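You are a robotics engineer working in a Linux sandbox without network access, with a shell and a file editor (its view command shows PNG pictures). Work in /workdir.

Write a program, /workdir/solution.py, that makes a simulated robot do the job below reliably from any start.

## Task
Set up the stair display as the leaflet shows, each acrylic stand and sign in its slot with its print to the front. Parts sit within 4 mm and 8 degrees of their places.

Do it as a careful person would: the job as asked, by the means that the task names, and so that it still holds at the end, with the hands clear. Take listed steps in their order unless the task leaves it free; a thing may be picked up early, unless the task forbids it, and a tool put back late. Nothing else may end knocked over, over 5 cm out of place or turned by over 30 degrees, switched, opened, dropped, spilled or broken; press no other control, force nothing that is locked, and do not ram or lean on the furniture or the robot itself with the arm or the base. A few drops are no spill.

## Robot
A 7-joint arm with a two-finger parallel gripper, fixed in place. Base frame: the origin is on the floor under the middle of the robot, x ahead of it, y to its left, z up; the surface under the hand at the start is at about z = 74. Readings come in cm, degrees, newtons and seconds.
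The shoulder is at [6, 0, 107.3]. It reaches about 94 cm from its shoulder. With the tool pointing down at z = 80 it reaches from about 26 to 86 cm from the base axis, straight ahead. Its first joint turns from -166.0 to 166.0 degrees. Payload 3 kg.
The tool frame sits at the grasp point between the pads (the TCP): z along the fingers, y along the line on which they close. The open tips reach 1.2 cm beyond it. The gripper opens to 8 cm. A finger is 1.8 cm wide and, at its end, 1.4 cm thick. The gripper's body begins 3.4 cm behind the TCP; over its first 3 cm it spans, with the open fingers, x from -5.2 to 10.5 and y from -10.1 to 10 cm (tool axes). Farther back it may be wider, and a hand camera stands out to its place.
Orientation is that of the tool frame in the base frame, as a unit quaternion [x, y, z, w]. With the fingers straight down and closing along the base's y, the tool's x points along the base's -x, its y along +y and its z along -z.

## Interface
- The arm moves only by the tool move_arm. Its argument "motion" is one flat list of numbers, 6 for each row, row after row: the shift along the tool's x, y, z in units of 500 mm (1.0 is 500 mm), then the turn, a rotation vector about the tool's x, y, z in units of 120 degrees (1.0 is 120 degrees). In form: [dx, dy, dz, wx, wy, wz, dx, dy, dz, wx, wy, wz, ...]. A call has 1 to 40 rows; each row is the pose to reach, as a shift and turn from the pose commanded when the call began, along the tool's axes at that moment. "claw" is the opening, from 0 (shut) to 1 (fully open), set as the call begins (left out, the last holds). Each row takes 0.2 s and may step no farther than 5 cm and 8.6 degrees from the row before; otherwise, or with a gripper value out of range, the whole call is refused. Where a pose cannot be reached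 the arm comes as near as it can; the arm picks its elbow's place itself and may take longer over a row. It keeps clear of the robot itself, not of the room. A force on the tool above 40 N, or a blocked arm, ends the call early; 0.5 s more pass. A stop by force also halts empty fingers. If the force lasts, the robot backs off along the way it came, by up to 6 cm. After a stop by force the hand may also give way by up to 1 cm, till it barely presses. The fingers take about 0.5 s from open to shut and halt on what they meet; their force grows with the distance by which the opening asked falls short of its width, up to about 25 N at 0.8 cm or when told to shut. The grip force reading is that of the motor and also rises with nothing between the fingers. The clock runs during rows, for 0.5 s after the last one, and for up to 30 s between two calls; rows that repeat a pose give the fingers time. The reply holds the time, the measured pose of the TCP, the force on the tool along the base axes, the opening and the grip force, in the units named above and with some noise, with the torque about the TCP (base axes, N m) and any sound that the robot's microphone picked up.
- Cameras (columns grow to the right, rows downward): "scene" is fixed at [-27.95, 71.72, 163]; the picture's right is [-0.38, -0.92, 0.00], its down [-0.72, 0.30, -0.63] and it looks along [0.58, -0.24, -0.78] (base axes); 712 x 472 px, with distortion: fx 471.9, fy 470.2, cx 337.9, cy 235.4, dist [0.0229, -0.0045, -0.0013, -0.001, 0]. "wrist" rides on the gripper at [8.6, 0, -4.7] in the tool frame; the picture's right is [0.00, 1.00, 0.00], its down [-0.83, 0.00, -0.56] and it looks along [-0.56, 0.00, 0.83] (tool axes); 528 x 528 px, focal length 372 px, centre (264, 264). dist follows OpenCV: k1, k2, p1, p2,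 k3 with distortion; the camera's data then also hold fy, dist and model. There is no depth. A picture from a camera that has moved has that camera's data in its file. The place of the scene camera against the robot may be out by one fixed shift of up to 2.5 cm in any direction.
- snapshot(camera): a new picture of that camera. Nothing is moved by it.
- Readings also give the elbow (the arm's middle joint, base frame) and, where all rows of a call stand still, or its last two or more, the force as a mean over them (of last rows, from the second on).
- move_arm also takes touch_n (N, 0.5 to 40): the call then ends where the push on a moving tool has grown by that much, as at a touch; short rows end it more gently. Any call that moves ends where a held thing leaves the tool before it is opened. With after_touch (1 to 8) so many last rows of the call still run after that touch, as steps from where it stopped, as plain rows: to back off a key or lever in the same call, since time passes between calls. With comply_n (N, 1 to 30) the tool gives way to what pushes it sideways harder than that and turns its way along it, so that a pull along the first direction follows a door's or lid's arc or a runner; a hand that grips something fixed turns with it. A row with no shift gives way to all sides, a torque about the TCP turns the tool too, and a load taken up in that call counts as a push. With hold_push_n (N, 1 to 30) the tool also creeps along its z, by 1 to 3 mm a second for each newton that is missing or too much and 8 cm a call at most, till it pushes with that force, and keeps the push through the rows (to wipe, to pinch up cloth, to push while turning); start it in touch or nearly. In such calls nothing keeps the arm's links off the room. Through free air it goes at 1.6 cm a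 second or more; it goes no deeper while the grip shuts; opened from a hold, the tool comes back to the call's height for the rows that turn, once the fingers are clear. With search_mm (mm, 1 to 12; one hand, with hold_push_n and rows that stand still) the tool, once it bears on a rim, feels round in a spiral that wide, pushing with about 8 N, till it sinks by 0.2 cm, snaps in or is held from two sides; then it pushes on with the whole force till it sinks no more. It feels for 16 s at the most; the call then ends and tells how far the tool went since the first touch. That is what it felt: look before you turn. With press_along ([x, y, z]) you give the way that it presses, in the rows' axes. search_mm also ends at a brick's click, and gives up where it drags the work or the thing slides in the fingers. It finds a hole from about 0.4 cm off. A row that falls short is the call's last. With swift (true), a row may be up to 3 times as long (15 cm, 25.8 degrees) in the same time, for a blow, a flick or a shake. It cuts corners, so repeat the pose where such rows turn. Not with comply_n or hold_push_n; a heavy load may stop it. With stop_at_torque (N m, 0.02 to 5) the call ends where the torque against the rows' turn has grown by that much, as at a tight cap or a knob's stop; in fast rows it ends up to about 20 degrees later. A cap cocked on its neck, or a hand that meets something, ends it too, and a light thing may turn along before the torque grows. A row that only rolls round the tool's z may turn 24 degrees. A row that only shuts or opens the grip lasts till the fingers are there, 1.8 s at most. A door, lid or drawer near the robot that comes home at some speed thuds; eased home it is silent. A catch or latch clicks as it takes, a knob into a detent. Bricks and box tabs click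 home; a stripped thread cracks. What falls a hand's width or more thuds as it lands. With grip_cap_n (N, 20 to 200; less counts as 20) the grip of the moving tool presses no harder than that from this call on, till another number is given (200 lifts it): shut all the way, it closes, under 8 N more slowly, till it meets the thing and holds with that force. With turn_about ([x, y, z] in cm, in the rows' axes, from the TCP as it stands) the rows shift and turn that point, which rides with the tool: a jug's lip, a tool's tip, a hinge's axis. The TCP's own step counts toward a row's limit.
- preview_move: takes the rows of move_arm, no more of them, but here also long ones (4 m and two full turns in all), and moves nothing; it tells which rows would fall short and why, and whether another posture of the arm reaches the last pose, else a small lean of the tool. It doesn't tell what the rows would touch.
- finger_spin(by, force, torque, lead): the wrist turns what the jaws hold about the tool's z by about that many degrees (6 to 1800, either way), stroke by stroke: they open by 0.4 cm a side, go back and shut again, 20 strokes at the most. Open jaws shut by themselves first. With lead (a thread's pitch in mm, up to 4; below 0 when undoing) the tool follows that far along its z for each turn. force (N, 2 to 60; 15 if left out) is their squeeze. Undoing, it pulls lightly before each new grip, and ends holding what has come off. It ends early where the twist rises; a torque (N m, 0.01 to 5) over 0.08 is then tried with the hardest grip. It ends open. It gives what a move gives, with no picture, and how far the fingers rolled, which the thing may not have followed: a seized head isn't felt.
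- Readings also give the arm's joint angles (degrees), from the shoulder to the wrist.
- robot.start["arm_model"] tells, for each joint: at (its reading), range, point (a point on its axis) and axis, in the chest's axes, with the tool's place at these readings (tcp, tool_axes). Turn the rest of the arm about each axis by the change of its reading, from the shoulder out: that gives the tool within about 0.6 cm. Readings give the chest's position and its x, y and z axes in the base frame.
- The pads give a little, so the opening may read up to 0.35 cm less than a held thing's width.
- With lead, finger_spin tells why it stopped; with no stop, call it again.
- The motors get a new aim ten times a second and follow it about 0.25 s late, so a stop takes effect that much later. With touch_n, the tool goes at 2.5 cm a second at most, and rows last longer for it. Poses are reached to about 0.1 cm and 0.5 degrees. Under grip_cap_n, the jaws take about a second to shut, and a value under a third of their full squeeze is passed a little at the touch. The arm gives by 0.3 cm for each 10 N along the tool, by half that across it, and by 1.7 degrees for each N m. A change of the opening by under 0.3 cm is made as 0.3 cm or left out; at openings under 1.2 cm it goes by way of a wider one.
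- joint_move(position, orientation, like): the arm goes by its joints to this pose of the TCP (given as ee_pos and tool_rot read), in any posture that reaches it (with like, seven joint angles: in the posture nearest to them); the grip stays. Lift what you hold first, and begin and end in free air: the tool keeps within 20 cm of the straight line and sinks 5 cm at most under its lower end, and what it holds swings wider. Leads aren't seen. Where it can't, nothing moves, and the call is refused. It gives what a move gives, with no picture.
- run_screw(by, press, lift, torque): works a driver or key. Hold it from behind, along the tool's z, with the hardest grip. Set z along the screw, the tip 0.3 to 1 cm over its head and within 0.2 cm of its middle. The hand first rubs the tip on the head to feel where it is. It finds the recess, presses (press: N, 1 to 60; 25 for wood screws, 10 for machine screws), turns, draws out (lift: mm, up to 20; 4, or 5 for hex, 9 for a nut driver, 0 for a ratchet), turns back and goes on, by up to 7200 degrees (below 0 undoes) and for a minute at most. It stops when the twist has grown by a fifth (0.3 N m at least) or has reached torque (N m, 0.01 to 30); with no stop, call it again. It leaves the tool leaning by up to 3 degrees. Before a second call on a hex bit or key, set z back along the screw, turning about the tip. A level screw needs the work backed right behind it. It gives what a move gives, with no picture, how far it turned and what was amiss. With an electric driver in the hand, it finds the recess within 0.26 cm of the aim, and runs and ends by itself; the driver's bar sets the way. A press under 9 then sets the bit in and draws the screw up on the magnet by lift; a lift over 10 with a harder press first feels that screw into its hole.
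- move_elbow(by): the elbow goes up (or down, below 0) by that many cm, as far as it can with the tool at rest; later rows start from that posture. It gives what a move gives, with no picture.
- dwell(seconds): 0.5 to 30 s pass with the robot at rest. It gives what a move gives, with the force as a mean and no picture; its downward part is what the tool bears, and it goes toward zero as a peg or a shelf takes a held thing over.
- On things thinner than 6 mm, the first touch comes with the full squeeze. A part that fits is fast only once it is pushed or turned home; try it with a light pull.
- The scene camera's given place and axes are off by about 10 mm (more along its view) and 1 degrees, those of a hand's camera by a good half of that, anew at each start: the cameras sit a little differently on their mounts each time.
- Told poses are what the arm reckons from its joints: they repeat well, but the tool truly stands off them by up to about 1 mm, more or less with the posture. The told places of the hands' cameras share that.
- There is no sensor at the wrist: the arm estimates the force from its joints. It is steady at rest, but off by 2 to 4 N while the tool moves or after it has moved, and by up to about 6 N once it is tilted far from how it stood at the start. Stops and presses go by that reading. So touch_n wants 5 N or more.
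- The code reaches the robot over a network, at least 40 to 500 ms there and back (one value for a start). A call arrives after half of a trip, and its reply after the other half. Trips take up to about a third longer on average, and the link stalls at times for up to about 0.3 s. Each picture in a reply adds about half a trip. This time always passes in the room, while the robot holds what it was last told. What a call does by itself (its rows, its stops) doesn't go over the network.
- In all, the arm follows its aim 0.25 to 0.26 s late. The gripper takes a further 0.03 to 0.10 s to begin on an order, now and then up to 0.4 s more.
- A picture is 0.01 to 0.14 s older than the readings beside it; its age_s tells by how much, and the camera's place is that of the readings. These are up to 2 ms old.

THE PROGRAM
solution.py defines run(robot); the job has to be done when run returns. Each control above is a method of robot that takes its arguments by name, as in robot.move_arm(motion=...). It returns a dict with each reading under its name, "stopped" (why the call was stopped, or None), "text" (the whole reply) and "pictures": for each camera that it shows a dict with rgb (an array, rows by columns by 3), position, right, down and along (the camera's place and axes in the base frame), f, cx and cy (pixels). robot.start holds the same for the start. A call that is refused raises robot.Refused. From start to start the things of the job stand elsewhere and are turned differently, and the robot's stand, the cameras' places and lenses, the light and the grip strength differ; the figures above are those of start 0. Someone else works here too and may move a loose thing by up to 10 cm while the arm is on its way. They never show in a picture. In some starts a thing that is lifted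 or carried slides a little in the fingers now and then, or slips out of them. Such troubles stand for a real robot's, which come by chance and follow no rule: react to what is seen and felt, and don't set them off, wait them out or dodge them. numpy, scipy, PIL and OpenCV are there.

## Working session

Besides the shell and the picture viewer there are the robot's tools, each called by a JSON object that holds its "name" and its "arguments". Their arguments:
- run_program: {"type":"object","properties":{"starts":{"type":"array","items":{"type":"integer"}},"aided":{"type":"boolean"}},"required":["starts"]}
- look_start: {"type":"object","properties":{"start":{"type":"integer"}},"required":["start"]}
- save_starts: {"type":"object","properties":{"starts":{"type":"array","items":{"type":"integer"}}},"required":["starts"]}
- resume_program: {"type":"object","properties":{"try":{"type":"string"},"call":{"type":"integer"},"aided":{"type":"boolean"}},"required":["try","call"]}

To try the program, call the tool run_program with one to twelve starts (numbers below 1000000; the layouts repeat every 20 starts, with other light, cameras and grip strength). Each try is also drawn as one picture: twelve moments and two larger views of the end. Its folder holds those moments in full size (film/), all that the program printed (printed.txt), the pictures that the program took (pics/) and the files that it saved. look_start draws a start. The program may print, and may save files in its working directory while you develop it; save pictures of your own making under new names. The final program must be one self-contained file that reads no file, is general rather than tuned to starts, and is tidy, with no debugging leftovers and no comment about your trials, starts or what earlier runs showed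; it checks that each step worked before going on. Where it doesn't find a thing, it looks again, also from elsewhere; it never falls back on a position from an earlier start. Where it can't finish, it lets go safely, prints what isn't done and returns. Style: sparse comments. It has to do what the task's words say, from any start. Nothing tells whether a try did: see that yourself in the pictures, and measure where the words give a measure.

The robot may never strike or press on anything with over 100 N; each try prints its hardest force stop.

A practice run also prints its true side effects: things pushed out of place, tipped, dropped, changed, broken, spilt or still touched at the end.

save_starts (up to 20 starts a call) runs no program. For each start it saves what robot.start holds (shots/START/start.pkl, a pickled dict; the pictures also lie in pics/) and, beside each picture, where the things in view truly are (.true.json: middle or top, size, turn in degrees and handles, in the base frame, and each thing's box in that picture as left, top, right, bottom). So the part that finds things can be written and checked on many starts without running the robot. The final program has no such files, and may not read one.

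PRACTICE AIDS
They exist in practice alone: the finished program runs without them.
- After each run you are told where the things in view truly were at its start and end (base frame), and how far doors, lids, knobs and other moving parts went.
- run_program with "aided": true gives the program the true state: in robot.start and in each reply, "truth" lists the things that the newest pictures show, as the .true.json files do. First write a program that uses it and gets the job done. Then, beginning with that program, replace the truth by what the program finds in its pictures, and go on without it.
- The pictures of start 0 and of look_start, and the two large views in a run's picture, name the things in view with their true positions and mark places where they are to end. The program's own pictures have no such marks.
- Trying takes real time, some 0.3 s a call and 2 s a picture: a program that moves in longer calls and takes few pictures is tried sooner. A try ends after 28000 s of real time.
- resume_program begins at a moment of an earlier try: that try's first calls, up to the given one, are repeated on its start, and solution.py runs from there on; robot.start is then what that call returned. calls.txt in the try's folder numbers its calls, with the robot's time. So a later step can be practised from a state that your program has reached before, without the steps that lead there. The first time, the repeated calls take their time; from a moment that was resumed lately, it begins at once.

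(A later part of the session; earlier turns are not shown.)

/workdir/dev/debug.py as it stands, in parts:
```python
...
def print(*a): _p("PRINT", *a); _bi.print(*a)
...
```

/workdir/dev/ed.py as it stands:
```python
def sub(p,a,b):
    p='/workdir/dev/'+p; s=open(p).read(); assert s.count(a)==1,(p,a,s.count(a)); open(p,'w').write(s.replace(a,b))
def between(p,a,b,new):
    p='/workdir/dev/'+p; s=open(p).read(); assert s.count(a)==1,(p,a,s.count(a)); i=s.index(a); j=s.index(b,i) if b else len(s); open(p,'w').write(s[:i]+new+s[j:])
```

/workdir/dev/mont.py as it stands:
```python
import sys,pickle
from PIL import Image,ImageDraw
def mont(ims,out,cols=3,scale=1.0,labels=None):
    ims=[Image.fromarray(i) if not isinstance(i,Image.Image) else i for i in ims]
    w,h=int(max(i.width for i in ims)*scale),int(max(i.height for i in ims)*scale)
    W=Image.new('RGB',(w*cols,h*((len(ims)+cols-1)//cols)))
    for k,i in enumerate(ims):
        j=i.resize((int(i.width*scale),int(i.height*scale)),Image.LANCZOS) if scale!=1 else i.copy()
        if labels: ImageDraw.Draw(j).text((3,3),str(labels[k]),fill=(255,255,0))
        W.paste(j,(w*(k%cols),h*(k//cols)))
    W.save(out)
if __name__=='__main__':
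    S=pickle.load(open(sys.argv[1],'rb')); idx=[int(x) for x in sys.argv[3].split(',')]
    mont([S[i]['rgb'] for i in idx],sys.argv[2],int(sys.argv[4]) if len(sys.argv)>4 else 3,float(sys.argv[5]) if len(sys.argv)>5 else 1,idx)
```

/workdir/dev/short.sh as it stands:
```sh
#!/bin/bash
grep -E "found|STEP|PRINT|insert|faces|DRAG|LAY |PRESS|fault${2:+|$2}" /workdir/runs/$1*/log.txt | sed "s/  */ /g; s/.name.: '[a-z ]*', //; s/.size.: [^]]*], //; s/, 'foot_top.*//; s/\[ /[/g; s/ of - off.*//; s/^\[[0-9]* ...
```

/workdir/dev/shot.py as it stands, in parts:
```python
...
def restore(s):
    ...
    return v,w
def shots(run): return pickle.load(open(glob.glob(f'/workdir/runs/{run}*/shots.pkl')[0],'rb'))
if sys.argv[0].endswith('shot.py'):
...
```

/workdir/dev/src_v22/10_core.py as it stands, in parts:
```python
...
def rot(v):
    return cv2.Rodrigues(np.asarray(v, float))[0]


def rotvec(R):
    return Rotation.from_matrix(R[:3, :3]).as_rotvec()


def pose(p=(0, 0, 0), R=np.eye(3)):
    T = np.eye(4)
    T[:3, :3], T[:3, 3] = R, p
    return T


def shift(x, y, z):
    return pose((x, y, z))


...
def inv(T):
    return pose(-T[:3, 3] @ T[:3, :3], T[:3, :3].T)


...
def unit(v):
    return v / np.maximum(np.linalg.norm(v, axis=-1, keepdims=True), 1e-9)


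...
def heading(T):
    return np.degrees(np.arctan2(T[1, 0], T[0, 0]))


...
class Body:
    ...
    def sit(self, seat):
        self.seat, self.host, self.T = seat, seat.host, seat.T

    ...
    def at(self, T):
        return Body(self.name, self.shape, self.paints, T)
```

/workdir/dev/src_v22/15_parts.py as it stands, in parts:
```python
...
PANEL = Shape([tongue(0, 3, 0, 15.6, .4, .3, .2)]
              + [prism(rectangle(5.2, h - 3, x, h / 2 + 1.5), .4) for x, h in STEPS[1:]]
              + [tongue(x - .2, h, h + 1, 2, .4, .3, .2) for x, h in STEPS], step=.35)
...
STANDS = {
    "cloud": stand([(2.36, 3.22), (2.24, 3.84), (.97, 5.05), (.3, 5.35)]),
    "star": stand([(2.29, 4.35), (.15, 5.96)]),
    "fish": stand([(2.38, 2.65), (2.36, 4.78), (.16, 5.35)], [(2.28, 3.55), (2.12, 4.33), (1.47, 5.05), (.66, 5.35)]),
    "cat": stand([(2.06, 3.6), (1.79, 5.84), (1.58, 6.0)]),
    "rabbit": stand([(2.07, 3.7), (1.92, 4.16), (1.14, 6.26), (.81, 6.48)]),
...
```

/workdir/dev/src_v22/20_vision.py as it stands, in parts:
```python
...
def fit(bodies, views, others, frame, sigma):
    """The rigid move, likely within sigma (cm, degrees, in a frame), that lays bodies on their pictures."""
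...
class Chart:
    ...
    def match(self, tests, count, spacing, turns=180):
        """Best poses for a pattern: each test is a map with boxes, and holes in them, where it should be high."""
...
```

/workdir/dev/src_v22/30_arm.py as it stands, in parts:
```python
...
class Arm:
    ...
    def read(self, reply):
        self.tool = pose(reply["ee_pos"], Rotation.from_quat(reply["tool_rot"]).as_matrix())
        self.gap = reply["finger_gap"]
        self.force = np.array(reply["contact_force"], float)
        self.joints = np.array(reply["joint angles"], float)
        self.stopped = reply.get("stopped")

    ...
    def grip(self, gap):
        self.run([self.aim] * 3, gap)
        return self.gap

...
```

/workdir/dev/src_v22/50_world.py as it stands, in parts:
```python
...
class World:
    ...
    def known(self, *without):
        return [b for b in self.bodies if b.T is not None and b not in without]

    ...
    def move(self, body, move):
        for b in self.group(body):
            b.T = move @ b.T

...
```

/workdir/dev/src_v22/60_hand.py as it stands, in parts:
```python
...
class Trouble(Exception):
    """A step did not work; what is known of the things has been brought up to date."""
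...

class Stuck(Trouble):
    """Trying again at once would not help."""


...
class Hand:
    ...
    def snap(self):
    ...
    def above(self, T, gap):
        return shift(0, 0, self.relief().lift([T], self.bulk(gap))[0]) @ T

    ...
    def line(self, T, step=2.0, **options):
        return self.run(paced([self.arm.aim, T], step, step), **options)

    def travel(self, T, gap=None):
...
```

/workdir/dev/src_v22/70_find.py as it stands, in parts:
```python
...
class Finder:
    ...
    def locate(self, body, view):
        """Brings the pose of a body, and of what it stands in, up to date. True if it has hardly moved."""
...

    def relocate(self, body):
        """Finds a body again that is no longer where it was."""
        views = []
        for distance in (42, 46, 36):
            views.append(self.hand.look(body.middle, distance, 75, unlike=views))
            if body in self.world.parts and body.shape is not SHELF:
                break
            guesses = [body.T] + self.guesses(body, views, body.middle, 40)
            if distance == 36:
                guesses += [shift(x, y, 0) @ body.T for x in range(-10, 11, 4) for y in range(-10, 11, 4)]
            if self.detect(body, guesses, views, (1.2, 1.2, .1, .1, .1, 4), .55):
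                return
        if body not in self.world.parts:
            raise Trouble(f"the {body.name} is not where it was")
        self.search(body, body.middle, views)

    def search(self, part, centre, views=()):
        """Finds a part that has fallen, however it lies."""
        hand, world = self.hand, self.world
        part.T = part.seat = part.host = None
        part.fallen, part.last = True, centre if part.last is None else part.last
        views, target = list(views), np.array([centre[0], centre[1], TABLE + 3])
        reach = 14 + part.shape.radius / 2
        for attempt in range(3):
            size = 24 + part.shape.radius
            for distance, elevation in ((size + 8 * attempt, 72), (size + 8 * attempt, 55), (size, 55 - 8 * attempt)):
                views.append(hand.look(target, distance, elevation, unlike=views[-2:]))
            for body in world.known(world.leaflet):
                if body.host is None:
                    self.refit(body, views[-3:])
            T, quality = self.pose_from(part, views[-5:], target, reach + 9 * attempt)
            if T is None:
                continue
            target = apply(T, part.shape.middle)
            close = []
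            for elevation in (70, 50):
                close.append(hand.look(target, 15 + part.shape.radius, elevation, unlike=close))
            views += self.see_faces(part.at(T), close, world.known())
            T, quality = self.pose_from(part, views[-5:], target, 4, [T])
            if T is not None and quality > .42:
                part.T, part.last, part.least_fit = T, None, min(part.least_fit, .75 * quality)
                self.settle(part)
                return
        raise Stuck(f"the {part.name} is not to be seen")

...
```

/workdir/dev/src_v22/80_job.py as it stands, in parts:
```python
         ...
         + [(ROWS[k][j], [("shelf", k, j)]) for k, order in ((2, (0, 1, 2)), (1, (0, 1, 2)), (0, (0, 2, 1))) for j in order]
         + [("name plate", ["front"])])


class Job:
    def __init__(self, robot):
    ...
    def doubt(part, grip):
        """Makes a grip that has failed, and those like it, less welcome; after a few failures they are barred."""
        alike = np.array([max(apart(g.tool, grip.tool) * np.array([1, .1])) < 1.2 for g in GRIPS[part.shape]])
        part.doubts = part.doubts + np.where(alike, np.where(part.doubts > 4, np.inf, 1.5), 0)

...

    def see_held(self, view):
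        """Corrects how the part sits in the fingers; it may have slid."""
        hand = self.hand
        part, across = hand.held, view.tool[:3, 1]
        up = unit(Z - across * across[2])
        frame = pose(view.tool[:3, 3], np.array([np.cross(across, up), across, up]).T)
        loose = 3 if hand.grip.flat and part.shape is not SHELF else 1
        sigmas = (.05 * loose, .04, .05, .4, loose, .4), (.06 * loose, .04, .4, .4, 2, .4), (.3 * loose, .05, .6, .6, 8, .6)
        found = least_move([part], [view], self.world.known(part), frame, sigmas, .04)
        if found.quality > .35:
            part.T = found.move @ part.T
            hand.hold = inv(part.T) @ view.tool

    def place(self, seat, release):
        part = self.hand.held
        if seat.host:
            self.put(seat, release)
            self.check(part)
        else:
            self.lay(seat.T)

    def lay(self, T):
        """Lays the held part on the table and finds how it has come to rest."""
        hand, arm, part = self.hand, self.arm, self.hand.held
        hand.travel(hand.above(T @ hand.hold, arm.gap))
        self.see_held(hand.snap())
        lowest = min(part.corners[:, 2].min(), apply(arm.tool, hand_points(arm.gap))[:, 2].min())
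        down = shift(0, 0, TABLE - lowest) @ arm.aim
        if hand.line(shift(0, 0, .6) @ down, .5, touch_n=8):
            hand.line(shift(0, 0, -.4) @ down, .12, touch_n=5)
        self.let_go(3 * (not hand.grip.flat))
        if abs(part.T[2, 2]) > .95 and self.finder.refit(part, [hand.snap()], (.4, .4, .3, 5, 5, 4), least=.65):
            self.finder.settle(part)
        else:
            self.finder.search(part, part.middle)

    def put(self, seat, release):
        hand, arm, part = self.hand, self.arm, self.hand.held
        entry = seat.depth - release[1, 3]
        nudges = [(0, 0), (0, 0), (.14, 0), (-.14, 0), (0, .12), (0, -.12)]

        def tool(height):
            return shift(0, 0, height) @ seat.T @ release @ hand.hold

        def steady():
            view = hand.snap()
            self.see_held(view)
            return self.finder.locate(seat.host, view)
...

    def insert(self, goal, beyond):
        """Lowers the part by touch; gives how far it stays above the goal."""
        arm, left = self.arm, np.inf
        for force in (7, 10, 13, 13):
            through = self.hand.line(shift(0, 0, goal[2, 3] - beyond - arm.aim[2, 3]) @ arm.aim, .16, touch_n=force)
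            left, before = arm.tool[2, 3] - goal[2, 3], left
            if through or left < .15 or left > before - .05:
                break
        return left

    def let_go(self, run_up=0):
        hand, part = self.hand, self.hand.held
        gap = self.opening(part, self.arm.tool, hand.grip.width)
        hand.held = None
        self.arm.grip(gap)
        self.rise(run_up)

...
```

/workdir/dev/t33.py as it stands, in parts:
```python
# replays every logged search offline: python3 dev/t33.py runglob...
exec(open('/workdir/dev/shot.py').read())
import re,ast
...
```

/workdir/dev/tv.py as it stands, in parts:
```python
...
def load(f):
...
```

View /workdir/v/b.png

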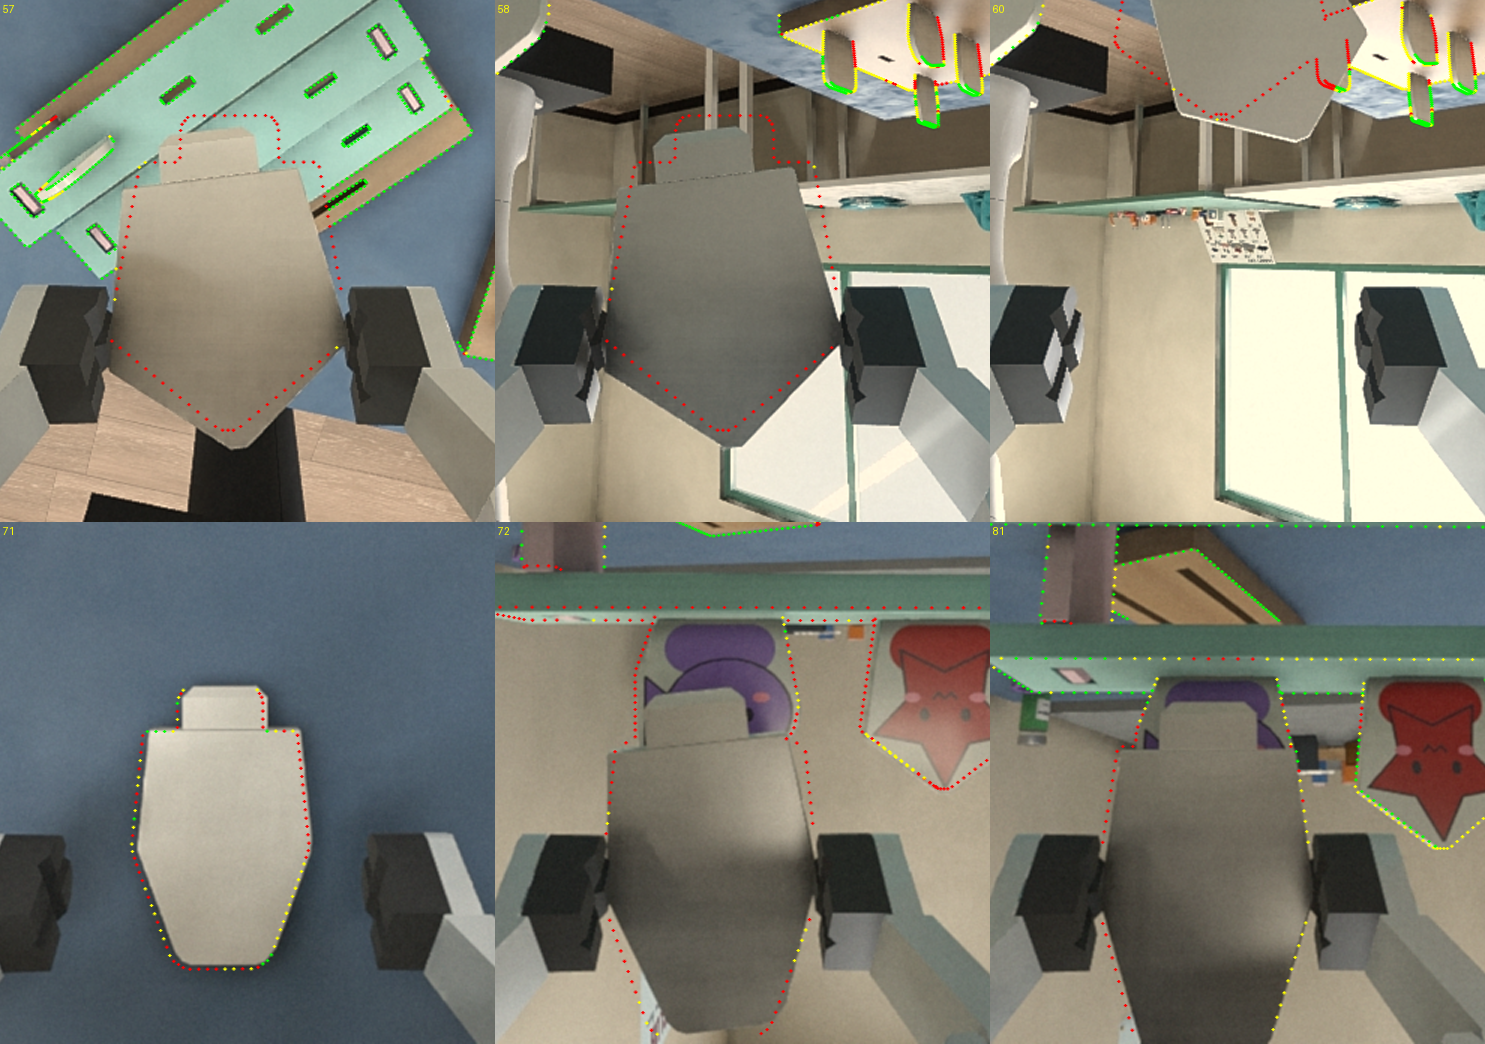

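```bash
cd /workdir && cat dev/tv.py dev/ed.py; cat > dev/t39.py <<'E'
# collect in-hand pictures into one file
exec(open('/workdir/dev/shot.py').read())
import re,os
out=[]
for f in sorted(glob.glob('/workdir/runs/0*/shots.pkl')):
    run=f.split('/')[-2]
    if int(run[:3])<17 or os.path.getsize(f)<1e5: continue
    try: S=pickle.load(open(f,'rb')); L=open(f.replace('shots.pkl','log.txt')).read().split('\n')
    except Exception: continue
    ev=[]
    for l in L:
        m=re.match(r'\[\d+ \d+s p(\d+)\]\s+(STEP ([a-z ]+) c\S+ w(\S+) tcp\[([^]]*)\]|insert (\w+) left (\S+))',l)
        if m: ev.append((int(m[1]),m[3],m[4],m[5],m[6],m[7]))
    seq=None
    for i,s in enumerate(S[:200]):
        if s['held'] is None: seq=None; continue
        st=[e for e in ev if e[1] and e[0]<=i]
        if not st: continue
        if seq is None: seq=dict(run=run,name=st[-1][1],width=float(st[-1][2]),tcp=np.array(st[-1][3].split(),float),shots=[]); out.append(seq)
        s['idx']=i+1; s['bumped']=any(e[4]=='False' and st[-1][0]<e[0]<=i for e in ev); s['next']=next((e[5] for e in ev if e[0]==i+1 and e[4]),None)
        seq['shots'].append(s)
pickle.dump(out,open('/tmp/held.pkl','wb')); print(len(out),sum(len(s['shots']) for s in out))
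E
python3 dev/t39.py
```

```text
import sys,pickle,numpy as np,cv2,time
src=''.join(open('/workdir/dev/src/'+f).read() for f in sorted(__import__('os').listdir('/workdir/dev/src')) if f.endswith('.py'))
exec(compile(src,'src','exec'))
sys.path.insert(0,'/workdir/dev')
from mont import mont
def overlay(view,bodies,others=(),scale=2,fitres=None):
    im=cv2.resize(np.clip(view.rgb,0,255).astype(np.uint8),None,fx=scale,fy=scale,interpolation=cv2.INTER_CUBIC)
    for b in bodies:
        p,n,r=visible_edges(view,b,[o for o in (*others,*bodies) if o is not b])
        if not len(p): continue
        sc,ex=edge_scores(view,b.paints,p,n,r,4); q=(sc*np.exp(-(np.clip(ex,-9,9)/1.3)**2)).max(1)
        for u,k in zip(view.project(p),q):
            cv2.circle(im,tuple((((u+.5)*scale-.5)*16).round().astype(int).tolist()),16,(0,255,0) if k>.5 else (255,255,0) if k>.2 else (255,0,0),-1,cv2.LINE_AA,4)
    return im
import glob
def load(f):
    S=pickle.load(open(f,'rb')); t=[t for p in S for t in p['truth'] if t['name']=='display base'][0]
    base=Body('base',BASE,['wood'],pose(np.add(t['centre'],(0,0,1.1)))@turn(Z,t['yaw']))
    V=[View(p) for p in S]
    M=np.mean([inv(p['tool'])@v.told for v,p in zip(V,S)],0); M=pose(M[:3,3],rot(rotvec(M)))
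    for v in V: v.tool=v.told@inv(M)
    m,T,n=calibrate(base,[v for v,p in zip(V,S) if p['tag']=='base' or p is S[1]])
    d=inv(base.T)@T; base.T=T
    for v in V: v.camera=v.told@m
    return S,V,base,m,d
import json
def truth_world(n):
    T=[]
    for f in glob.glob(f'/workdir/shots/{n}/pics/*.true.json'):
        d=json.load(open(f)); d=d if isinstance(d,list) else d.get('things',d)
        T+=[t for t in d if not any(t['name']==u['name'] and t['centre']==u['centre'] for u in T)]
    w=World(); P=lambda t,z: pose((*t['centre'][:2],z))@turn(Z,t['yaw'])
    g=lambda s:[t for t in T if s in t['name']]
    w.base.T=P(g('display base')[0],76.2); w.tray.T=P(g('frog')[0],76)@shift(0,3,0)
    ps=g('panel'); a=P(ps[0],76.2)
    if len(ps)>1: a[:2,3]=np.mean([p['centre'][:2] for p in ps],0)
    else: a=a@shift(0,-3,0)
    w.rack.T=a
    for p,s in zip(w.panels,(-1,1)): p.sit([q for q in w.seats(p) if q.slot==('rack',s)][0])
    for s,t in zip(w.shelves,g('shelf')): s.T=P(t,75)
    for s in w.shelves:
        if s.T is None: s.T=w.shelves[0].T@shift(0,-7,0)
    for k,nm in enumerate(['bear','star','cat','fish','frog','cloud','bird','rabbit','price']):
        p=[s for s in w.stands if s.name==nm][0]; p.sit([q for q in w.seats(p) if q.slot==('tray',k)][0])
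    w.plate.sit([q for q in w.seats(w.plate) if q.slot=='tray'][0])
    return w
def show(st):
    g=GRIPS[st.part.shape][st.grip]; T=st.seat.T@st.release@g.tool; A=st.part.T@st.take@g.tool
    return f"{st.part.name[:6]} c{st.cost:.1f} w{g.width:.1f} tcp{g.tool[:3,3].round(1)} tilt{np.degrees(np.arccos(-A[2,2])):.0f}/{np.degrees(np.arccos(-T[2,2])):.0f} {st.seat.slot} rel{st.release[1,3]:.1f}/{np.degrees(rotvec(st.release)[0]):.0f}"
def sub(p,a,b):
    p='/workdir/dev/'+p; s=open(p).read(); assert s.count(a)==1,(p,a,s.count(a)); open(p,'w').write(s.replace(a,b))
def between(p,a,b,new):
    p='/workdir/dev/'+p; s=open(p).read(); assert s.count(a)==1,(p,a,s.count(a)); i=s.index(a); j=s.index(b,i) if b else len(s); open(p,'w').write(s[:i]+new+s[j:])
754 1414
```

```bash
cd /workdir && cat > dev/t40.py <<'E'
exec(open('/workdir/dev/shot.py').read())
D=pickle.load(open('/tmp/held.pkl','rb'))
R=[]
for q in D:
    hold=None
    for s in q['shots']:
        if s['bumped']: break
        v,w=restore(s); part=w.bodies[s['held']]
        if hold is None: hold=inv(part.T)@v.tool
        part.T=v.tool@inv(hold); others=w.known(part)
        across=v.tool[:3,1]; up=unit(Z-across*across[2]); frame=pose(v.tool[:3,3],np.array([np.cross(across,up),across,up]).T)
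        t=min([t for t in s['truth'] or [] if part.name.split()[-1] in t['name']] or [None],key=lambda t:t and np.linalg.norm(t['centre']-part.middle))
        row=dict(run=q['run'],idx=s['idx'],name=part.name,width=q['width'],tcp=q['tcp'],truth=None if t is None else (t['centre']-part.middle)@frame[:3,:3],next=s['next'],fits=[])
        for dz,sig in ((0,(.05,.04,.05,.4,1,.4)),(-.4,(.06,.04,.17,.4,1.2,.4)),(0,(.3,.05,.6,.6,8,.6)),(0,(.3,.1,.3,4,5,4))):
            f=fit([part.at(pose(dz*up)@part.T)],[v],others,frame,np.array(sig)); M=inv(frame)@f.move@pose(dz*up)@frame
            row['fits'].append((f.quality,f.count,M[:3,3],np.degrees(rotvec(M))))
        R.append(row)
pickle.dump(R,open('/tmp/heldfits.pkl','wb'))
E
time python3 dev/t40.py
cat > dev/t41.py <<'E'
import pickle,numpy as np,collections
R=pickle.load(open('/tmp/heldfits.pkl','rb'))
G=collections.defaultdict(list)
for r in R:
    k=r['name'] if r['name'] in('shelf','side panel','name plate') else 'stand'
    G[k,'face' if r['width']<1.1 else 'flat' if abs(r['tcp'][2])>.6 and k!='shelf' else 'edge'].append(r)
for k,v in sorted(G.items()):
    Q=np.array([[f[0] for f in r['fits']] for r in v]); print(k,len(v),'still',np.percentile(Q[:,0],[1,5,25,50]).round(2),'best',np.percentile(Q.max(1),[0,1,5,50]).round(2),'gain wide',np.percentile(Q[:,2]-Q[:,:2].max(1),[50,90,97,100]).round(2),'gain turn',np.percentile(Q[:,3]-Q[:,:2].max(1),[50,90,97,100]).round(2),'n',min(r['fits'][0][1] for r in v))
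for k in (('stand','face'),('name plate','face')):
  print(k)
  for r in G[k]:
    a,b=r['fits'][:2]; t=r['truth']
    if t is not None and (t[2]<-.2 or b[0]>a[0]+.0 and b[2][2]<-.17): print('  ',r['run'][9:],r['idx'],r['name'],'T',t[[0,2]].round(2),'q',round(a[0],2),round(b[0],2),b[2][[0,2]].round(2),b[3][1].round(1))
E
python3 dev/t41.py
```

```text
('name plate', 'face') 98 still [0.44 0.48 0.57 0.69] best [0.46 0.48 0.55 0.71] gain wide [-0.    0.01  0.06  0.08] gain turn [-0.    0.01  0.04  0.13] n 31
('name plate', 'flat') 7 still [0.51 0.51 0.6  0.72] best [0.51 0.51 0.51 0.73] gain wide [0.   0.01 0.02 0.02] gain turn [0.01 0.03 0.04 0.04] n 59
('shelf', 'edge') 237 still [0.32 0.59 0.76 0.81] best [0.61 0.69 0.74 0.85] gain wide [0.   0.02 0.05 0.2 ] gain turn [0.01 0.06 0.13 0.3 ] n 46
('side panel', 'edge') 74 still [0.38 0.51 0.66 0.72] best [0.42 0.45 0.58 0.72] gain wide [0.   0.   0.02 0.29] gain turn [0.   0.01 0.02 0.04] n 68
('side panel', 'face') 33 still [0.65 0.71 0.78 0.81] best [0.62 0.65 0.72 0.83] gain wide [0.   0.02 0.05 0.07] gain turn [0.   0.03 0.04 0.05] n 58
('side panel', 'flat') 12 still [0.58 0.61 0.7  0.74] best [0.58 0.59 0.62 0.76] gain wide [0.   0.01 0.02 0.02] gain turn [0.   0.01 0.02 0.02] n 29
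('stand', 'edge') 289 still [0.23 0.54 0.62 0.66] best [0.   0.53 0.59 0.69] gain wide [0.01 0.05 0.09 0.12] gain turn [0.01 0.05 0.09 0.19] n 0
('stand', 'face') 537 still [0.51 0.57 0.65 0.71] best [0.51 0.55 0.59 0.73] gain wide [0.   0.04 0.06 0.1 ] gain turn [0.01 0.05 0.07 0.12] n 29
('stand', 'flat') 41 still [0.06 0.07 0.21 0.46] best [0.35 0.36 0.39 0.54] gain wide [0.01 0.07 0.3  0.39] gain turn [0.03 0.29 0.49 0.55] n 26
('stand', 'face')
   54 55 cat T [ 0.03 -0.32] q 0.45 0.67 [ 0.01 -0.42] -0.2
   54 56 cat T [ 0.04 -0.37] q 0.59 0.79 [ 0.02 -0.45] -0.4
   604 40 star T [-0.08 -0.05] q 0.79 0.81 [ 0.04 -0.18] -0.7
   619 35 star T [-0.11 -0.07] q 0.75 0.75 [ 0.05 -0.21] -0.9
   619 36 star T [-0.08 -0.01] q 0.73 0.75 [ 0.04 -0.2 ] -0.7
   619 56 frog T [-0.05 -0.01] q 0.68 0.7 [ 0.02 -0.27] -0.3
   62 45 cat T [0.15 0.09] q 0.84 0.84 [ 0.05 -0.2 ] -0.6
   62 46 cat T [0.13 0.06] q 0.81 0.81 [ 0.06 -0.18] -0.7
   75 56 bear T [-0.05 -0.04] q 0.86 0.88 [ 0.03 -0.23] -0.5
   78 60 bear T [0.02 0.01] q 0.8 0.81 [ 0.02 -0.31] -0.6
   700 57 bear T [ 0.06 -0.01] q 0.8 0.81 [ 0.03 -0.24] -1.0
   703 42 cat T [ 0.14 -0.35] q 0.72 0.78 [ 0.05 -0.28] -1.7
   703 43 cat T [ 0.21 -0.51] q 0.64 0.59 [-0.   -0.42] -0.2
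   707 42 cat T [ 0.01 -0.  ] q 0.59 0.61 [ 0.05 -0.2 ] -1.5
   709 45 cat T [ 0.09 -0.12] q 0.69 0.69 [ 0.03 -0.38] -0.5
   709 46 cat T [-0.02 -0.06] q 0.77 0.78 [ 0.02 -0.27] -0.5
   735 67 bear T [-0.03 -0.01] q 0.82 0.83 [ 0.04 -0.25] -0.7
('name plate', 'face')
   66 66 name plate T [ 0.12 -0.33] q 0.59 0.7 [ 0.02 -0.33] 0.0
   66 67 name plate T [ 0.12 -0.39] q 0.61 0.76 [ 0.01 -0.32] 0.0
   70 66 name plate T [ 0.03 -0.52] q 0.56 0.67 [-0.01 -0.52] 0.2
   70 67 name plate T [-0.03 -0.62] q 0.45 0.69 [-0.03 -0.51] 0.2
   703 87 name plate T [-0.   -0.48] q 0.52 0.74 [-0.05 -0.45] -0.1
   703 88 name plate T [-0.08 -0.46] q 0.57 0.66 [-0.04 -0.39] 0.7
real	2m16.024s
user	4m17.299s
sys	0m0.365s
```

```bash
cd /workdir && cat >> dev/t41.py <<'E'
print('----')
for k,m in ((('stand','edge'),.065),(('stand','flat'),.04),(('shelf','edge'),.1)):
  print(k)
  for r in G[k]:
    a,b,c,d=r['fits']; t=r['truth']
    if max(b[0],c[0],d[0])>a[0]+m: print('  ',r['run'][9:],r['idx'],r['name'],'T',t if t is None else t.round(1),'q',*[round(f[0],2) for f in r['fits']],'w',c[2][[0,2]].round(2),c[3][1].round(),'t',d[2].round(2),d[3].round(),r['next'])
E
python3 dev/t41.py | sed -n '/----/,$p' | sed 's/  */ /g'
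```

```text
----
('stand', 'edge')
 54 67 frog T [0. 0.1 0.1] q 0.63 0.62 0.71 0.7 w [0.05 0.09] 3.0 t [0.04 0.01 0.09] [1. 3. 0.] None
 54 72 bird T [ 0. -0. 0.1] q 0.66 0.67 0.73 0.73 w [0.08 0.09] 3.0 t [0.07 0.01 0.09] [-0. 3. -0.] 0.03
 548 55 frog T [-0. 0. 0.] q 0.7 0.68 0.76 0.77 w [0.07 0.08] 3.0 t [0.08 0. 0.09] [-0. 3. -1.] None
 604 68 price T [-0.1 -0. -0. ] q 0.53 0.46 0.56 0.64 w [-0.08 -0.11] -2.0 t [-0.04 0.02 0.11] [-0. -0. -0.] None
 604 69 price T [-0. 0. -0.1] q 0.6 0.54 0.71 0.71 w [-0.04 0.1 ] -0.0 t [-0.03 0.03 0.1 ] [-0. -0. -0.] 0.07
 65 55 frog T [-0. 0. -0.] q 0.62 0.61 0.71 0.72 w [0.06 0.09] 4.0 t [ 0.05 -0.03 0.09] [-0. 4. 0.] None
 65 64 price T [0. 0. 0.] q 0.64 0.54 0.74 0.71 w [-0.08 -0.01] -2.0 t [-0.08 -0.03 -0. ] [-0. -2. -0.] 0.05
 71 59 cat T [ 0. -0. 0.1] q 0.56 0.32 0.66 0.57 w [0.07 0.08] -1.0 t [ 0.07 -0.02 0.07] [-0. -1. -0.] -0.0
 73 55 frog T [ 0.1 -0.1 -0. ] q 0.66 0.66 0.75 0.76 w [0.16 0.12] 4.0 t [ 0.16 -0.01 0.11] [-0. 4. -0.] None
 76 61 frog T [ 0.1 0.1 -0. ] q 0.53 0.53 0.62 0.6 w [-0.22 0.13] 0.0 t [-0.17 -0. 0.13] [ 0. -1. 1.] 0.02
 76 65 bird T [ 0.1 0. -0. ] q 0.59 0.59 0.62 0.68 w [-0.01 0.02] 1.0 t [ 0.02 -0.02 0. ] [-0. -0. 2.] 0.04
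 77 54 frog T [-0.1 -0. -0. ] q 0.69 0.69 0.76 0.76 w [0.11 0.08] 3.0 t [0.11 0.04 0.08] [0. 3. 0.] None
 78 72 price T [-0.1 -0. -0. ] q 0.66 0.6 0.75 0.67 w [-0.05 0.01] -2.0 t [-0.09 -0.02 0.04] [-0. -2. 0.] 0.04
 85 65 frog T [0.1 0. 0. ] q 0.66 0.66 0.78 0.78 w [0.09 0.13] 3.0 t [ 0.08 -0.01 0.13] [-0. 3. 0.] None
 85 69 bird T [0.1 0. 0.1] q 0.65 0.65 0.73 0.75 w [0.03 0.15] 3.0 t [ 0.05 -0.02 0.14] [0. 3. 1.] None
 703 75 frog T [ 0. 0.1 -0.9] q 0.22 0.66 0.69 0.33 w [ 0.02 -0.93] -1.0 t [-0.21 0.02 -0.15] [-2. 1. -2.] None
 703 76 frog T [ 0. -0. -0.9] q 0.24 0.7 0.76 0.35 w [-0.02 -0.84] 0.0 t [-0.28 -0. -0.1 ] [-1. -0. -2.] 0.03
 704 69 price T [0. 0. 0.1] q 0.57 0.58 0.64 0.64 w [-0.05 0.05] -2.0 t [-0.06 -0.06 0.05] [-0. -2. 0.] None
 709 57 frog T [0.1 0. 0. ] q 0.68 0.68 0.76 0.76 w [0.04 0.1 ] 2.0 t [0.04 0.01 0.1 ] [-0. 2. 0.] None
 716 59 bird T [-0. -0. -0.] q 0.51 0.52 0.51 0.7 w [0.01 0.01] -1.0 t [ 0.04 -0.01 0. ] [-0. 0. 2.] 0.02
 718 58 frog T [-0. 0. 0.] q 0.58 0.54 0.64 0.62 w [0.03 0.05] 5.0 t [0.03 0.03 0.03] [-0. 3. -0.] None
 730 71 cat T [ 0. -0. -0.] q 0.0 0.78 0.0 0.0 w [0. 0.] 0.0 t [0. 0. 0.] [0. 0. 0.] -0.08
 800 63 bird T None q 0.56 0.53 0.66 0.66 w [-0.05 0.14] 1.0 t [-0.02 -0.01 0.14] [-1. 2. -2.] None
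 802 91 frog T None q 0.68 0.51 0.71 0.76 w [0.02 0.05] 1.0 t [0.04 0.04 0.07] [ 1. 2. -1.] None
 802 99 price T None q 0.63 0.62 0.72 0.72 w [-0.03 0.01] -2.0 t [-0.03 0.05 0.01] [-0. -2. -0.] None
 805 98 frog T None q 0.62 0.63 0.71 0.71 w [0.1 0.09] 4.0 t [0.09 0.02 0.09] [-0. 3. -0.] None
 805 107 price T None q 0.63 0.58 0.73 0.67 w [-0.08 0.01] -2.0 t [-0.08 0.04 0.07] [-0. -0. -1.] 0.99
 806 54 frog T None q 0.67 0.67 0.74 0.67 w [0.06 0.02] 3.0 t [ 0.09 0.02 -0.02] [-0. 2. -0.] None
 808 60 frog T None q 0.64 0.61 0.71 0.72 w [0.1 0.03] 3.0 t [0.09 0.04 0.03] [ 1. 3. -1.] None
('stand', 'flat')
 71 54 cat T [ 0.1 -0. 1. ] q 0.1 0.07 0.44 0.14 w [0.14 1.09] 2.0 t [-0.3 -0.01 -0.02] [-0. -3. 0.] None
 71 55 cat T [0.1 0. 1. ] q 0.06 0.09 0.47 0.15 w [0.12 1.1 ] 3.0 t [-0.25 -0.06 0.18] [-3. -1. -1.] -0.11
 81 66 bird T [ 0. -0. -0.1] q 0.29 0.3 0.35 0.29 w [ 0.04 -0.31] -10.0 t [-0.36 -0.05 0.03] [-0. 4. -2.] 0.07
 703 68 bear T [-0. -0.1 -0. ] q 0.46 0.47 0.54 0.54 w [ 0.01 -0.31] -7.0 t [ 0.11 -0.02 -0.22] [ 1. -4. -1.] 0.05
 730 88 frog T [-0.5 -0. -0.1] q 0.21 0.33 0.44 0.62 w [-0.17 -0.02] 3.0 t [-0.49 0.03 -0.03] [ 0. -0. 0.] None
 730 91 frog T [-0. 0. -0.4] q 0.18 0.44 0.45 0.38 w [-0.08 -0.33] 0.0 t [ 0.19 0.09 -0.36] [-3. 4. 0.] None
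 730 92 frog T [-0. 0. -0.3] q 0.27 0.48 0.48 0.48 w [-0.08 -0.32] 0.0 t [-0.07 0.03 -0.31] [-1. 1. -0.] 0.03
 730 101 bird T [-0. 0. 0.] q 0.49 0.55 0.55 0.53 w [-0.08 -0.09] 0.0 t [-0.11 0.03 -0.02] [ 1. 3. -1.] None
 801 116 bird T None q 0.73 0.73 0.73 0.77 w [-0.02 0.01] 0.0 t [-0.03 -0.01 0.05] [2. 0. 0.] 1.51
 801 166 bird T None q 0.74 0.73 0.77 0.78 w [-0.02 0.1 ] -0.0 t [-0.02 -0.01 0.08] [2. 0. 0.] 1.5
 801 193 price T None q 0.39 0.41 0.49 0.49 w [ 0.21 -0.01] 2.0 t [ 0.22 0.01 -0.01] [0. 1. 0.] 0.04
 802 57 star T None q 0.05 0.06 0.13 0.6 w [0.02 0.32] -2.0 t [0.21 0.08 0.11] [-3. -3. 6.] None
 802 58 star T None q 0.07 0.09 0.12 0.5 w [-0.08 0.18] 1.0 t [-0.06 0.06 0.21] [-7. -3. 1.] None
 802 59 star T None q 0.08 0.11 0.11 0.49 w [0.05 0.28] 4.0 t [-0.05 0.06 0.21] [-7. -3. 1.] 0.23
 805 72 rabbit T None q 0.1 0.15 0.14 0.41 w [-0.07 -0.09] 2.0 t [0.34 0.07 0. ] [-6. -1. -1.] None
 805 73 rabbit T None q 0.16 0.16 0.21 0.67 w [-0.29 0.1 ] 6.0 t [ 0.06 0.03 -0.3 ] [-2. -1. 6.] None
 805 74 rabbit T None q 0.12 0.15 0.15 0.4 w [-0.09 -0.05] 3.0 t [ 0.34 0.07 -0.01] [-6. -1. -1.] None
 805 75 rabbit T None q 0.11 0.11 0.13 0.39 w [-0.14 -0.18] 3.0 t [ 0.28 0.04 -0.05] [-6. -1. -1.] 1.14
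 805 81 rabbit T None q 0.3 0.2 0.36 0.36 w [ 0.2 -0.01] -2.0 t [ 0.2 0.02 -0.01] [-0. -2. 1.] None
 805 82 rabbit T None q 0.39 0.4 0.44 0.45 w [0.18 0.02] -0.0 t [0.18 0.01 0.02] [-0. -0. 1.] 0.99
('shelf', 'edge')
 41 26 shelf T [0. 0. 0.] q 0.67 0.67 0.67 0.81 w [ 0.01 -0.08] -0.0 t [-0.03 -0.01 -0.03] [ 3. 1. -0.] None
 548 25 shelf T [-0. 0. -0.6] q 0.34 0.82 0.82 0.76 w [-0.04 -0.6 ] 0.0 t [ 0.02 -0.05 -0.67] [ 1. -0. 0.] None
 548 26 shelf T [-0. -0.1 -0.6] q 0.38 0.84 0.83 0.85 w [-0.04 -0.59] -0.0 t [-0.01 -0. -0.64] [-1. -1. 1.] -0.01
 604 29 shelf T [ 0. -0.1 -0.1] q 0.79 0.89 0.89 0.89 w [0.03 0.04] -0.0 t [0.03 0.01 0.04] [-0. -0. 0.] 0.03
 604 32 shelf T [ 0. -0.1 -0.5] q 0.6 0.93 0.93 0.93 w [ 0.03 -0.35] 0.0 t [ 0.03 0.01 -0.35] [-0. 0. -0.] 0.03
 70 20 shelf T [-0. 0. -0.3] q 0.36 0.85 0.85 0.85 w [-0.02 -0.33] -0.0 t [-0.02 -0.01 -0.33] [ 1. -0. 0.] None
 70 21 shelf T [ 0.1 0. -0.4] q 0.53 0.86 0.87 0.87 w [-0.02 -0.34] -0.0 t [-0.02 -0.01 -0.34] [ 1. -0. 0.] -0.0
 71 20 shelf T [ 0. 0. -0.5] q 0.32 0.81 0.81 0.82 w [ 0.01 -0.48] -0.0 t [ 0.01 -0.05 -0.48] [ 1. -0. 0.] None
 71 21 shelf T [ 0.1 0.1 -0.5] q 0.33 0.85 0.86 0.87 w [ 0.01 -0.47] -0.0 t [ 0.01 -0.05 -0.47] [ 1. -0. 0.] 0.06
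 72 26 shelf T [-0. 0. 0.] q 0.68 0.68 0.67 0.83 w [-0.01 0.04] 0.0 t [-0.01 -0.08 0.04] [ 3. 0. -0.] -0.01
 75 23 shelf T [-0.1 0. -0.4] q 0.27 0.82 0.83 0.83 w [-0.1 -0.42] -0.0 t [-0.1 -0.02 -0.42] [-1. -0. 0.] None
 75 24 shelf T [-0.1 -0. -0.3] q 0.24 0.84 0.85 0.86 w [-0.1 -0.42] -0.0 t [-0.1 -0.02 -0.41] [-1. -0. 0.] -0.03
 701 30 shelf T [ 0. 0. -0.2] q 0.6 0.83 0.83 0.85 w [-0. -0.23] -0.0 t [-0. -0.04 -0.23] [2. 0. 0.] None
 701 31 shelf T [-0.1 0.1 -0.2] q 0.76 0.87 0.87 0.89 w [-0.01 -0.24] -0.0 t [-0. -0.04 -0.22] [2. 0. 0.] -0.0
 702 20 shelf T [-0.1 0.1 -0.2] q 0.66 0.69 0.78 0.8 w [-0.07 -0.29] -0.0 t [-0.08 0.03 -0.29] [-2. -0. -0.] None
 702 21 shelf T [-0.1 0.1 -0.2] q 0.61 0.81 0.81 0.88 w [-0.04 -0.34] -0.0 t [-0.04 0.03 -0.31] [-2. -0. -0.] 0.03
 703 24 shelf T [ 0.1 0. -0. ] q 0.66 0.66 0.68 0.78 w [ 0. -0.04] -1.0 t [-0.02 -0.08 -0. ] [ 3. 0. -0.] None
 704 29 shelf T [0. 0. 0.] q 0.73 0.73 0.73 0.84 w [0.04 0. ] -1.0 t [-0. -0.01 0.06] [-3. 0. 0.] None
 730 36 shelf T [ 0.1 0. -0. ] q 0.7 0.79 0.78 0.8 w [ 0.05 -0. ] -0.0 t [ 0.05 -0. -0. ] [ 1. -0. -0.] None
 734 21 shelf T [ 0. 0.1 -0.1] q 0.79 0.8 0.87 0.9 w [-0.07 -0.06] 0.0 t [-0.07 0.09 -0.06] [-1. 0. 0.] None
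 734 29 shelf T [-0.1 -0. -0. ] q 0.79 0.82 0.87 0.9 w [-0.08 -0.02] 0.0 t [-0.07 0.09 -0.02] [-1. 0. 0.] -0.02
 801 22 shelf T None q 0.52 0.5 0.72 0.76 w [ 0.47 -0.07] 0.0 t [ 0.47 -0. -0.07] [2. 0. 1.] None
 801 23 shelf T None q 0.56 0.56 0.58 0.86 w [ 0.07 -0.07] 0.0 t [ 0.48 0. -0.07] [1. 0. 1.] 0.0
 801 28 shelf T None q 0.68 0.67 0.74 0.83 w [-0.01 -0.04] 0.0 t [-0.01 -0.05 -0.02] [ 3. 1. -0.] None
 801 32 shelf T None q 0.67 0.65 0.69 0.81 w [ 0.01 -0.05] -0.0 t [-0.01 -0.04 -0.02] [ 3. 1. -0.] None
 801 33 shelf T None q 0.72 0.7 0.7 0.86 w [ 0.03 -0.07] -0.0 t [-0.01 -0.04 -0.02] [ 3. 1. -0.] 0.02
 801 36 shelf T None q 0.7 0.68 0.7 0.83 w [-0.07 -0.12] 0.0 t [-0.09 -0.04 -0.08] [ 3. 1. -0.] -0.05
 807 25 shelf T None q 0.37 0.8 0.77 0.82 w [-0.04 -0.46] 0.0 t [ 0. -0.06 -0.5 ] [ 1. -0. 0.] None
 807 26 shelf T None q 0.38 0.86 0.86 0.86 w [-0.04 -0.46] 0.0 t [-0.04 -0.05 -0.46] [-0. 0. 0.] 0.01
```

```bash
cd /workdir && for r in 800 802 803 804 805 806 807 808 809; do echo == $r; sed -n '/STEP name plate/,/INSPECT/p' runs/031_start$r/log.txt | grep -E "STEP|insert|fit name|PRESS|fault|PRINT" | sed 's/  */ /g; s/^\[[0-9]* [0-9]*s //; s/name plate/pl/; s/ of - off//; s/+0 v1//' | cut -c1-90 | tail -9; done
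```

```text
== 800
p69] STEP pl c6.7 w0.5 tcp[0. 4. 0.] tilt0/7 -> front True rel0.8/7 up0 
p70] fit pl q0.74/0.73 n110 [-0. -0.01 0.01] [-0.3 0. 0. ]
p71] fit pl q0.50/0.48 n86 [ 0.04 -0.02 0.01] [-0.3 -0. -0. ]
p72] fit pl q0.51/0.48 n86 [ 0. -0.01 -0. ] [ 0.1 0.1 -0. ]
p72] insert True left 0.03 [ 0. -0.04] [-1.3 1.5 1.8]
p73] fit pl q0.61/0.61 n97 [-0. 0.02 0.02] [-0.2 0.4 0.1]
== 802
p101] STEP pl c7.1 w0.5 tcp[0. 4. 0.] tilt0/7 -> front True rel0.8/7 up0 
p102] fit pl q0.67/0.65 n110 [-0. -0.01 0. ] [-0.1 -0. 0. ]
p103] fit pl q0.62/0.64 n85 [-0.01 0.06 -0.01] [-1.2 -0.1 0. ]
p104] fit pl q0.70/0.71 n85 [-0.01 0. 0. ] [ 0. 0. -0.]
p104] insert True left 0.01 [-0.01 0.04] [0.1 0. 0.9]
p105] fit pl q0.59/0.56 n98 [-0.01 0.02 0.02] [-0. 0.1 0.1]
== 803
p65] fit pl q0.80/0.84 n86 [-0. 0. -0.] [-0. -0.1 -0. ]
p66] fit pl q0.56/0.53 n74 [ 0.02 -0.05 -0. ] [ 0.4 -0. -0.1]
p67] fit pl q0.48/0.46 n75 [ 0. -0.01 0. ] [ 0. 0.1 -0. ]
p67] insert False left 0.35 [0.1 0.02] [-1. 0.2 5.6]
p68] fit pl q0.47/0.45 n75 [-0. 0. 0.] [-0.1 -0.1 -0. ]
p68] insert False left 0.36 [0.1 0.02] [-1.3 -0.7 4.2]
p69] fit pl q0.48/0.46 n76 [-0. 0. 0.] [-0.2 -0.1 -0. ]
p69] insert True left 0.1 [-0.02 -0.07] [ 2.3 -0.8 2.2]
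p70] fit pl q0.64/0.63 n97 [ 0.04 -0. -0. ] [ 0.3 0.3 -0. ]
== 804
p68] STEP pl c6.7 w0.5 tcp[0. 4. 0.] tilt0/7 -> front True rel0.8/7 up0 
p69] fit pl q0.67/0.67 n110 [-0.01 -0. 0.01] [0. 0. 0.]
p70] fit pl q0.65/0.67 n70 [-0. 0.01 0.01] [-0.7 0.3 0.1]
p71] fit pl q0.68/0.70 n70 [-0. -0. 0.] [-0.1 0. -0. ]
p71] insert True left 0.04 [-0.01 0.04] [ 1.8 -2.5 2.8]
p72] fit pl q0.55/0.55 n98 [-0.01 -0.01 0.01] [-0.1 0. 0. ]
== 805
p116] fit pl q0.59/0.59 n98 [0. 0. 0.] [-0.1 -0. 0. ]
p116] insert False left 0.55 [0. 0.1] [ 0.9 -1. 2.6]
p117] fit pl q0.59/0.60 n98 [-0. 0. 0.01] [-0. 0.1 0. ]
p117] insert False left 0.55 [-0.07 0.05] [ 0.4 -1.3 -0.7]
p118] fit pl q0.59/0.59 n98 [0. 0. 0.01] [-0. 0.3 0. ]
p118] insert False left 0.56 [0. 0.1] [-0.7 0. 0.2]
p119] fit pl q0.59/0.58 n98 [-0. -0. 0.01] [0. 0.1 0. ]
p119] insert True left 0.08 [-0.05 -0. ] [ 3.2 -1.5 3.1]
p120] fit pl q0.60/0.57 n102 [ 0.02 -0. 0.01] [0.1 0.3 0.1]
== 806
p64] STEP pl c7.2 w0.5 tcp[0. 4. 0.] tilt0/7 -> front True rel0.8/7 up0 
p65] fit pl q0.56/0.52 n110 [ 0.02 0. -0. ] [-0.1 0.4 0.1]
p66] fit pl q0.55/0.52 n94 [-0.06 0.01 -0.03] [-0.3 0.5 -0.1]
p67] fit pl q0.57/0.53 n95 [-0.02 -0. -0.01] [0. 0.2 0. ]
p69] fit pl q0.55/0.53 n94 [ 0. -0. 0.] [ 0.1 -0.1 0. ]
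p70] fit pl q0.57/0.53 n95 [-0. 0. 0.] [ 0. 0.1 -0. ]
p70] insert True left 0.01 [-0.03 0.02] [ 1.9 -0.9 1.3]
p71] fit pl q0.72/0.72 n104 [-0. -0.02 0. ] [ 0.2 -0. 0. ]
== 807
p67] STEP pl c7.4 w0.5 tcp[0. 4. 0.] tilt0/7 -> front True rel0.8/7 up0 
p68] fit pl q0.68/0.70 n110 [-0. -0.01 -0. ] [0. 0.1 0. ]
p69] fit pl q0.75/0.75 n70 [-0.05 -0.03 -0.29] [ 0.4 -0.5 0.2]
p70] fit pl q0.75/0.76 n70 [-0.01 0. -0. ] [-0.2 0.1 -0.1]
p70] insert False left 0.43 [0.03 0.01] [0.3 1.7 0.3]
p71] fit pl q0.76/0.77 n70 [-0.01 -0.01 0. ] [ 0.4 -0.5 -0.1]
p71] insert True left 0.06 [-0. -0.] [-2. 0. -1.2]
p72] fit pl q0.63/0.61 n97 [0. 0.01 0.02] [ 0.1 -0. 0.1]
== 808
p70] STEP pl c6.7 w0.5 tcp[0. 4. 0.] tilt0/7 -> front True rel0.8/7 up0 
p71] fit pl q0.67/0.69 n110 [ 0.04 0. -0.02] [-0.1 0.5 0. ]
p72] fit pl q0.69/0.73 n70 [-0.06 0.06 -0.01] [-0.3 1.2 -0.2]
p73] fit pl q0.78/0.77 n70 [-0.03 0. -0.01] [-0. -0.8 -0. ]
p73] insert True left 0.0 [0.03 0.02] [-0.2 -0.6 4.5]
p74] fit pl q0.61/0.59 n98 [-0. -0. 0.01] [ 0.1 -0. -0.2]
== 809
p64] STEP pl c7.5 w0.5 tcp[0. 4. 0.] tilt0/7 -> front True rel0.8/7 up0 
p65] fit pl q0.71/0.72 n103 [-0. -0.01 0. ] [-0. -0. 0.]
p66] fit pl q0.71/0.75 n79 [ 0.03 -0.02 -0.45] [ 0. 0.6 -0.1]
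p67] fit pl q0.68/0.72 n79 [-0. -0. 0.02] [-0. 0.2 0. ]
p67] insert True left 0.23 [ 0.11 -0.15] [ 0. -5.9 7.7]
p68] fit pl q0.53/0.52 n97 [-0. 0.01 0.01] [-0. 0.1 0. ]
```

```bash
cd /workdir && cat > /tmp/e.py <<'E'
exec(open('/workdir/dev/ed.py').read())
J='src/80_job.py'
between(J,'    def see_held(self, view):','    def place(self, seat, release):','')
sub('src/70_find.py','    def relocate(self, body):','''    def see_held(self, view, bumped=False):
        """Corrects how the held part sits in the fingers; False if no way of sitting there fits the view."""
        hand = self.hand
        part, across, by_edges = hand.held, view.tool[:3, 1], hand.grip.width > 1.1
        up = unit(Z - across * across[2])
        frame = pose(view.tool[:3, 3], np.array([np.cross(across, up), across, up]).T)
        # Seen edge on, a pivot is hard to tell; it takes a clearly better fit, or a bump, to believe in one.
        cases = [(0, (.05, .04, .05, .4, 1, .4), 0), (-.4, (.06, .04, .17, .4, 1.2, .4), .04),
                 (0, (.3, .05, .6, .6, 8, .6), .04 if by_edges else .07 if bumped else .13)]
        if by_edges and part.name in STANDS:
            cases.append((0, (.3, .1, .3, 5, 5, 5), .04))
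        best, most, hidden = None, 0, False
        for slide, sigma, margin in cases:
            guess = part.at(pose(slide * up) @ part.T)
            found = fit([guess], [view], self.world.known(part), frame, np.array(sigma))
            hidden |= found.count < 15
            if found.quality > max(most + margin, .3) and not hidden:
                best, most = found.move @ guess.T, found.quality
        if best is not None:
            part.T, hand.hold = best, inv(best) @ view.tool
        return best is not None or hidden

    def relocate(self, body):''')
sub(J,'''        self.see_held(hand.snap())
        lowest''','''        self.finder.see_held(hand.snap(), True)
        lowest''')
sub(J,'''        part.seat = part.host = None
        if step.run_up:
            hand.line(shift(0, 0, .3) @ arm.aim, .3)
            hand.line(arm.aim @ back, .6)
        hand.line(shift(0, 0, 1.5) @ arm.aim, .6)
''','''        loose, part.seat, part.host = not part.seat, None, None
        if step.run_up:
            hand.line(shift(0, 0, .3) @ arm.aim, .3)
            hand.line(arm.aim @ back, .6)
        hand.line(shift(0, 0, 1.5) @ arm.aim, .6)
        if loose:
            self.finder.see_held(hand.snap(), True)
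''')
between(J,'        nudges = [(0, 0), (0, 0),','    def insert(self, goal, beyond):','''        nudges = list(NUDGES)

        def tool(height):
            return shift(0, 0, height) @ seat.T @ release @ hand.hold

        def steady():
            view = hand.snap()
            if not self.finder.see_held(view, len(nudges) < len(NUDGES)):
                raise Askew("it has shifted in the fingers")
            return self.finder.locate(seat.host, view)

        for _ in range(4):
            hand.travel(hand.above(tool(entry), arm.gap))
            if not steady():
                continue
            while nudges:
                height = arm.aim[2, 3] - tool(0)[2, 3]
                hand.line(tool(height))
                if len(nudges) < len(NUDGES) or not entry + .6 < height < entry + 2:
                    if not hand.line(tool(entry + 1), .5, touch_n=8):
                        raise Trouble("something is in the way")
                    if not steady():
                        break
                off = pose(rot(np.radians(heading(seat.T)) * Z) @ (*nudges.pop(0), 0))
                hand.line(off @ tool(entry + .45), .5)
                slack = .22 if part.shape is PANEL and len(nudges) > 5 else min(entry - .36, .55)
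                if self.insert(off @ tool(0), .12 * (entry == seat.depth)) < slack:
                    self.let_go()
                    part.sit(seat)
                    return
                hand.line(shift(0, 0, .5) @ arm.aim, .5)
            else:
                self.doubt(part, hand.grip)
                raise Trouble("it does not go in")
        raise Trouble("its place is not clear to see")

''')
sub(J,'''         + [("name plate", ["front"])])
''','''         + [("name plate", ["front"])])
# Offsets along and across a slot with which a part is offered to it, one after the other.
NUDGES = (0, 0), (0, 0), (.14, 0), (-.14, 0), (0, .12), (0, -.12), (.35, 0), (-.35, 0), (0, .27), (0, -.27)
''')
sub('src/60_hand.py','''class Stuck(Trouble):''','''class Askew(Trouble):
    """How the held part sits in the fingers is not known."""


class Stuck(Trouble):''')
E
python3 /tmp/e.py; grep -n "see_held" dev/src/* dev/debug.py
```

```text
dev/src/70_find.py:183:    def see_held(self, view, bumped=False):
dev/src/80_job.py:158:            self.finder.see_held(hand.snap(), True)
dev/src/80_job.py:206:        self.finder.see_held(hand.snap(), True)
dev/src/80_job.py:227:            if not self.finder.see_held(view, len(nudges) < len(NUDGES)):
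```

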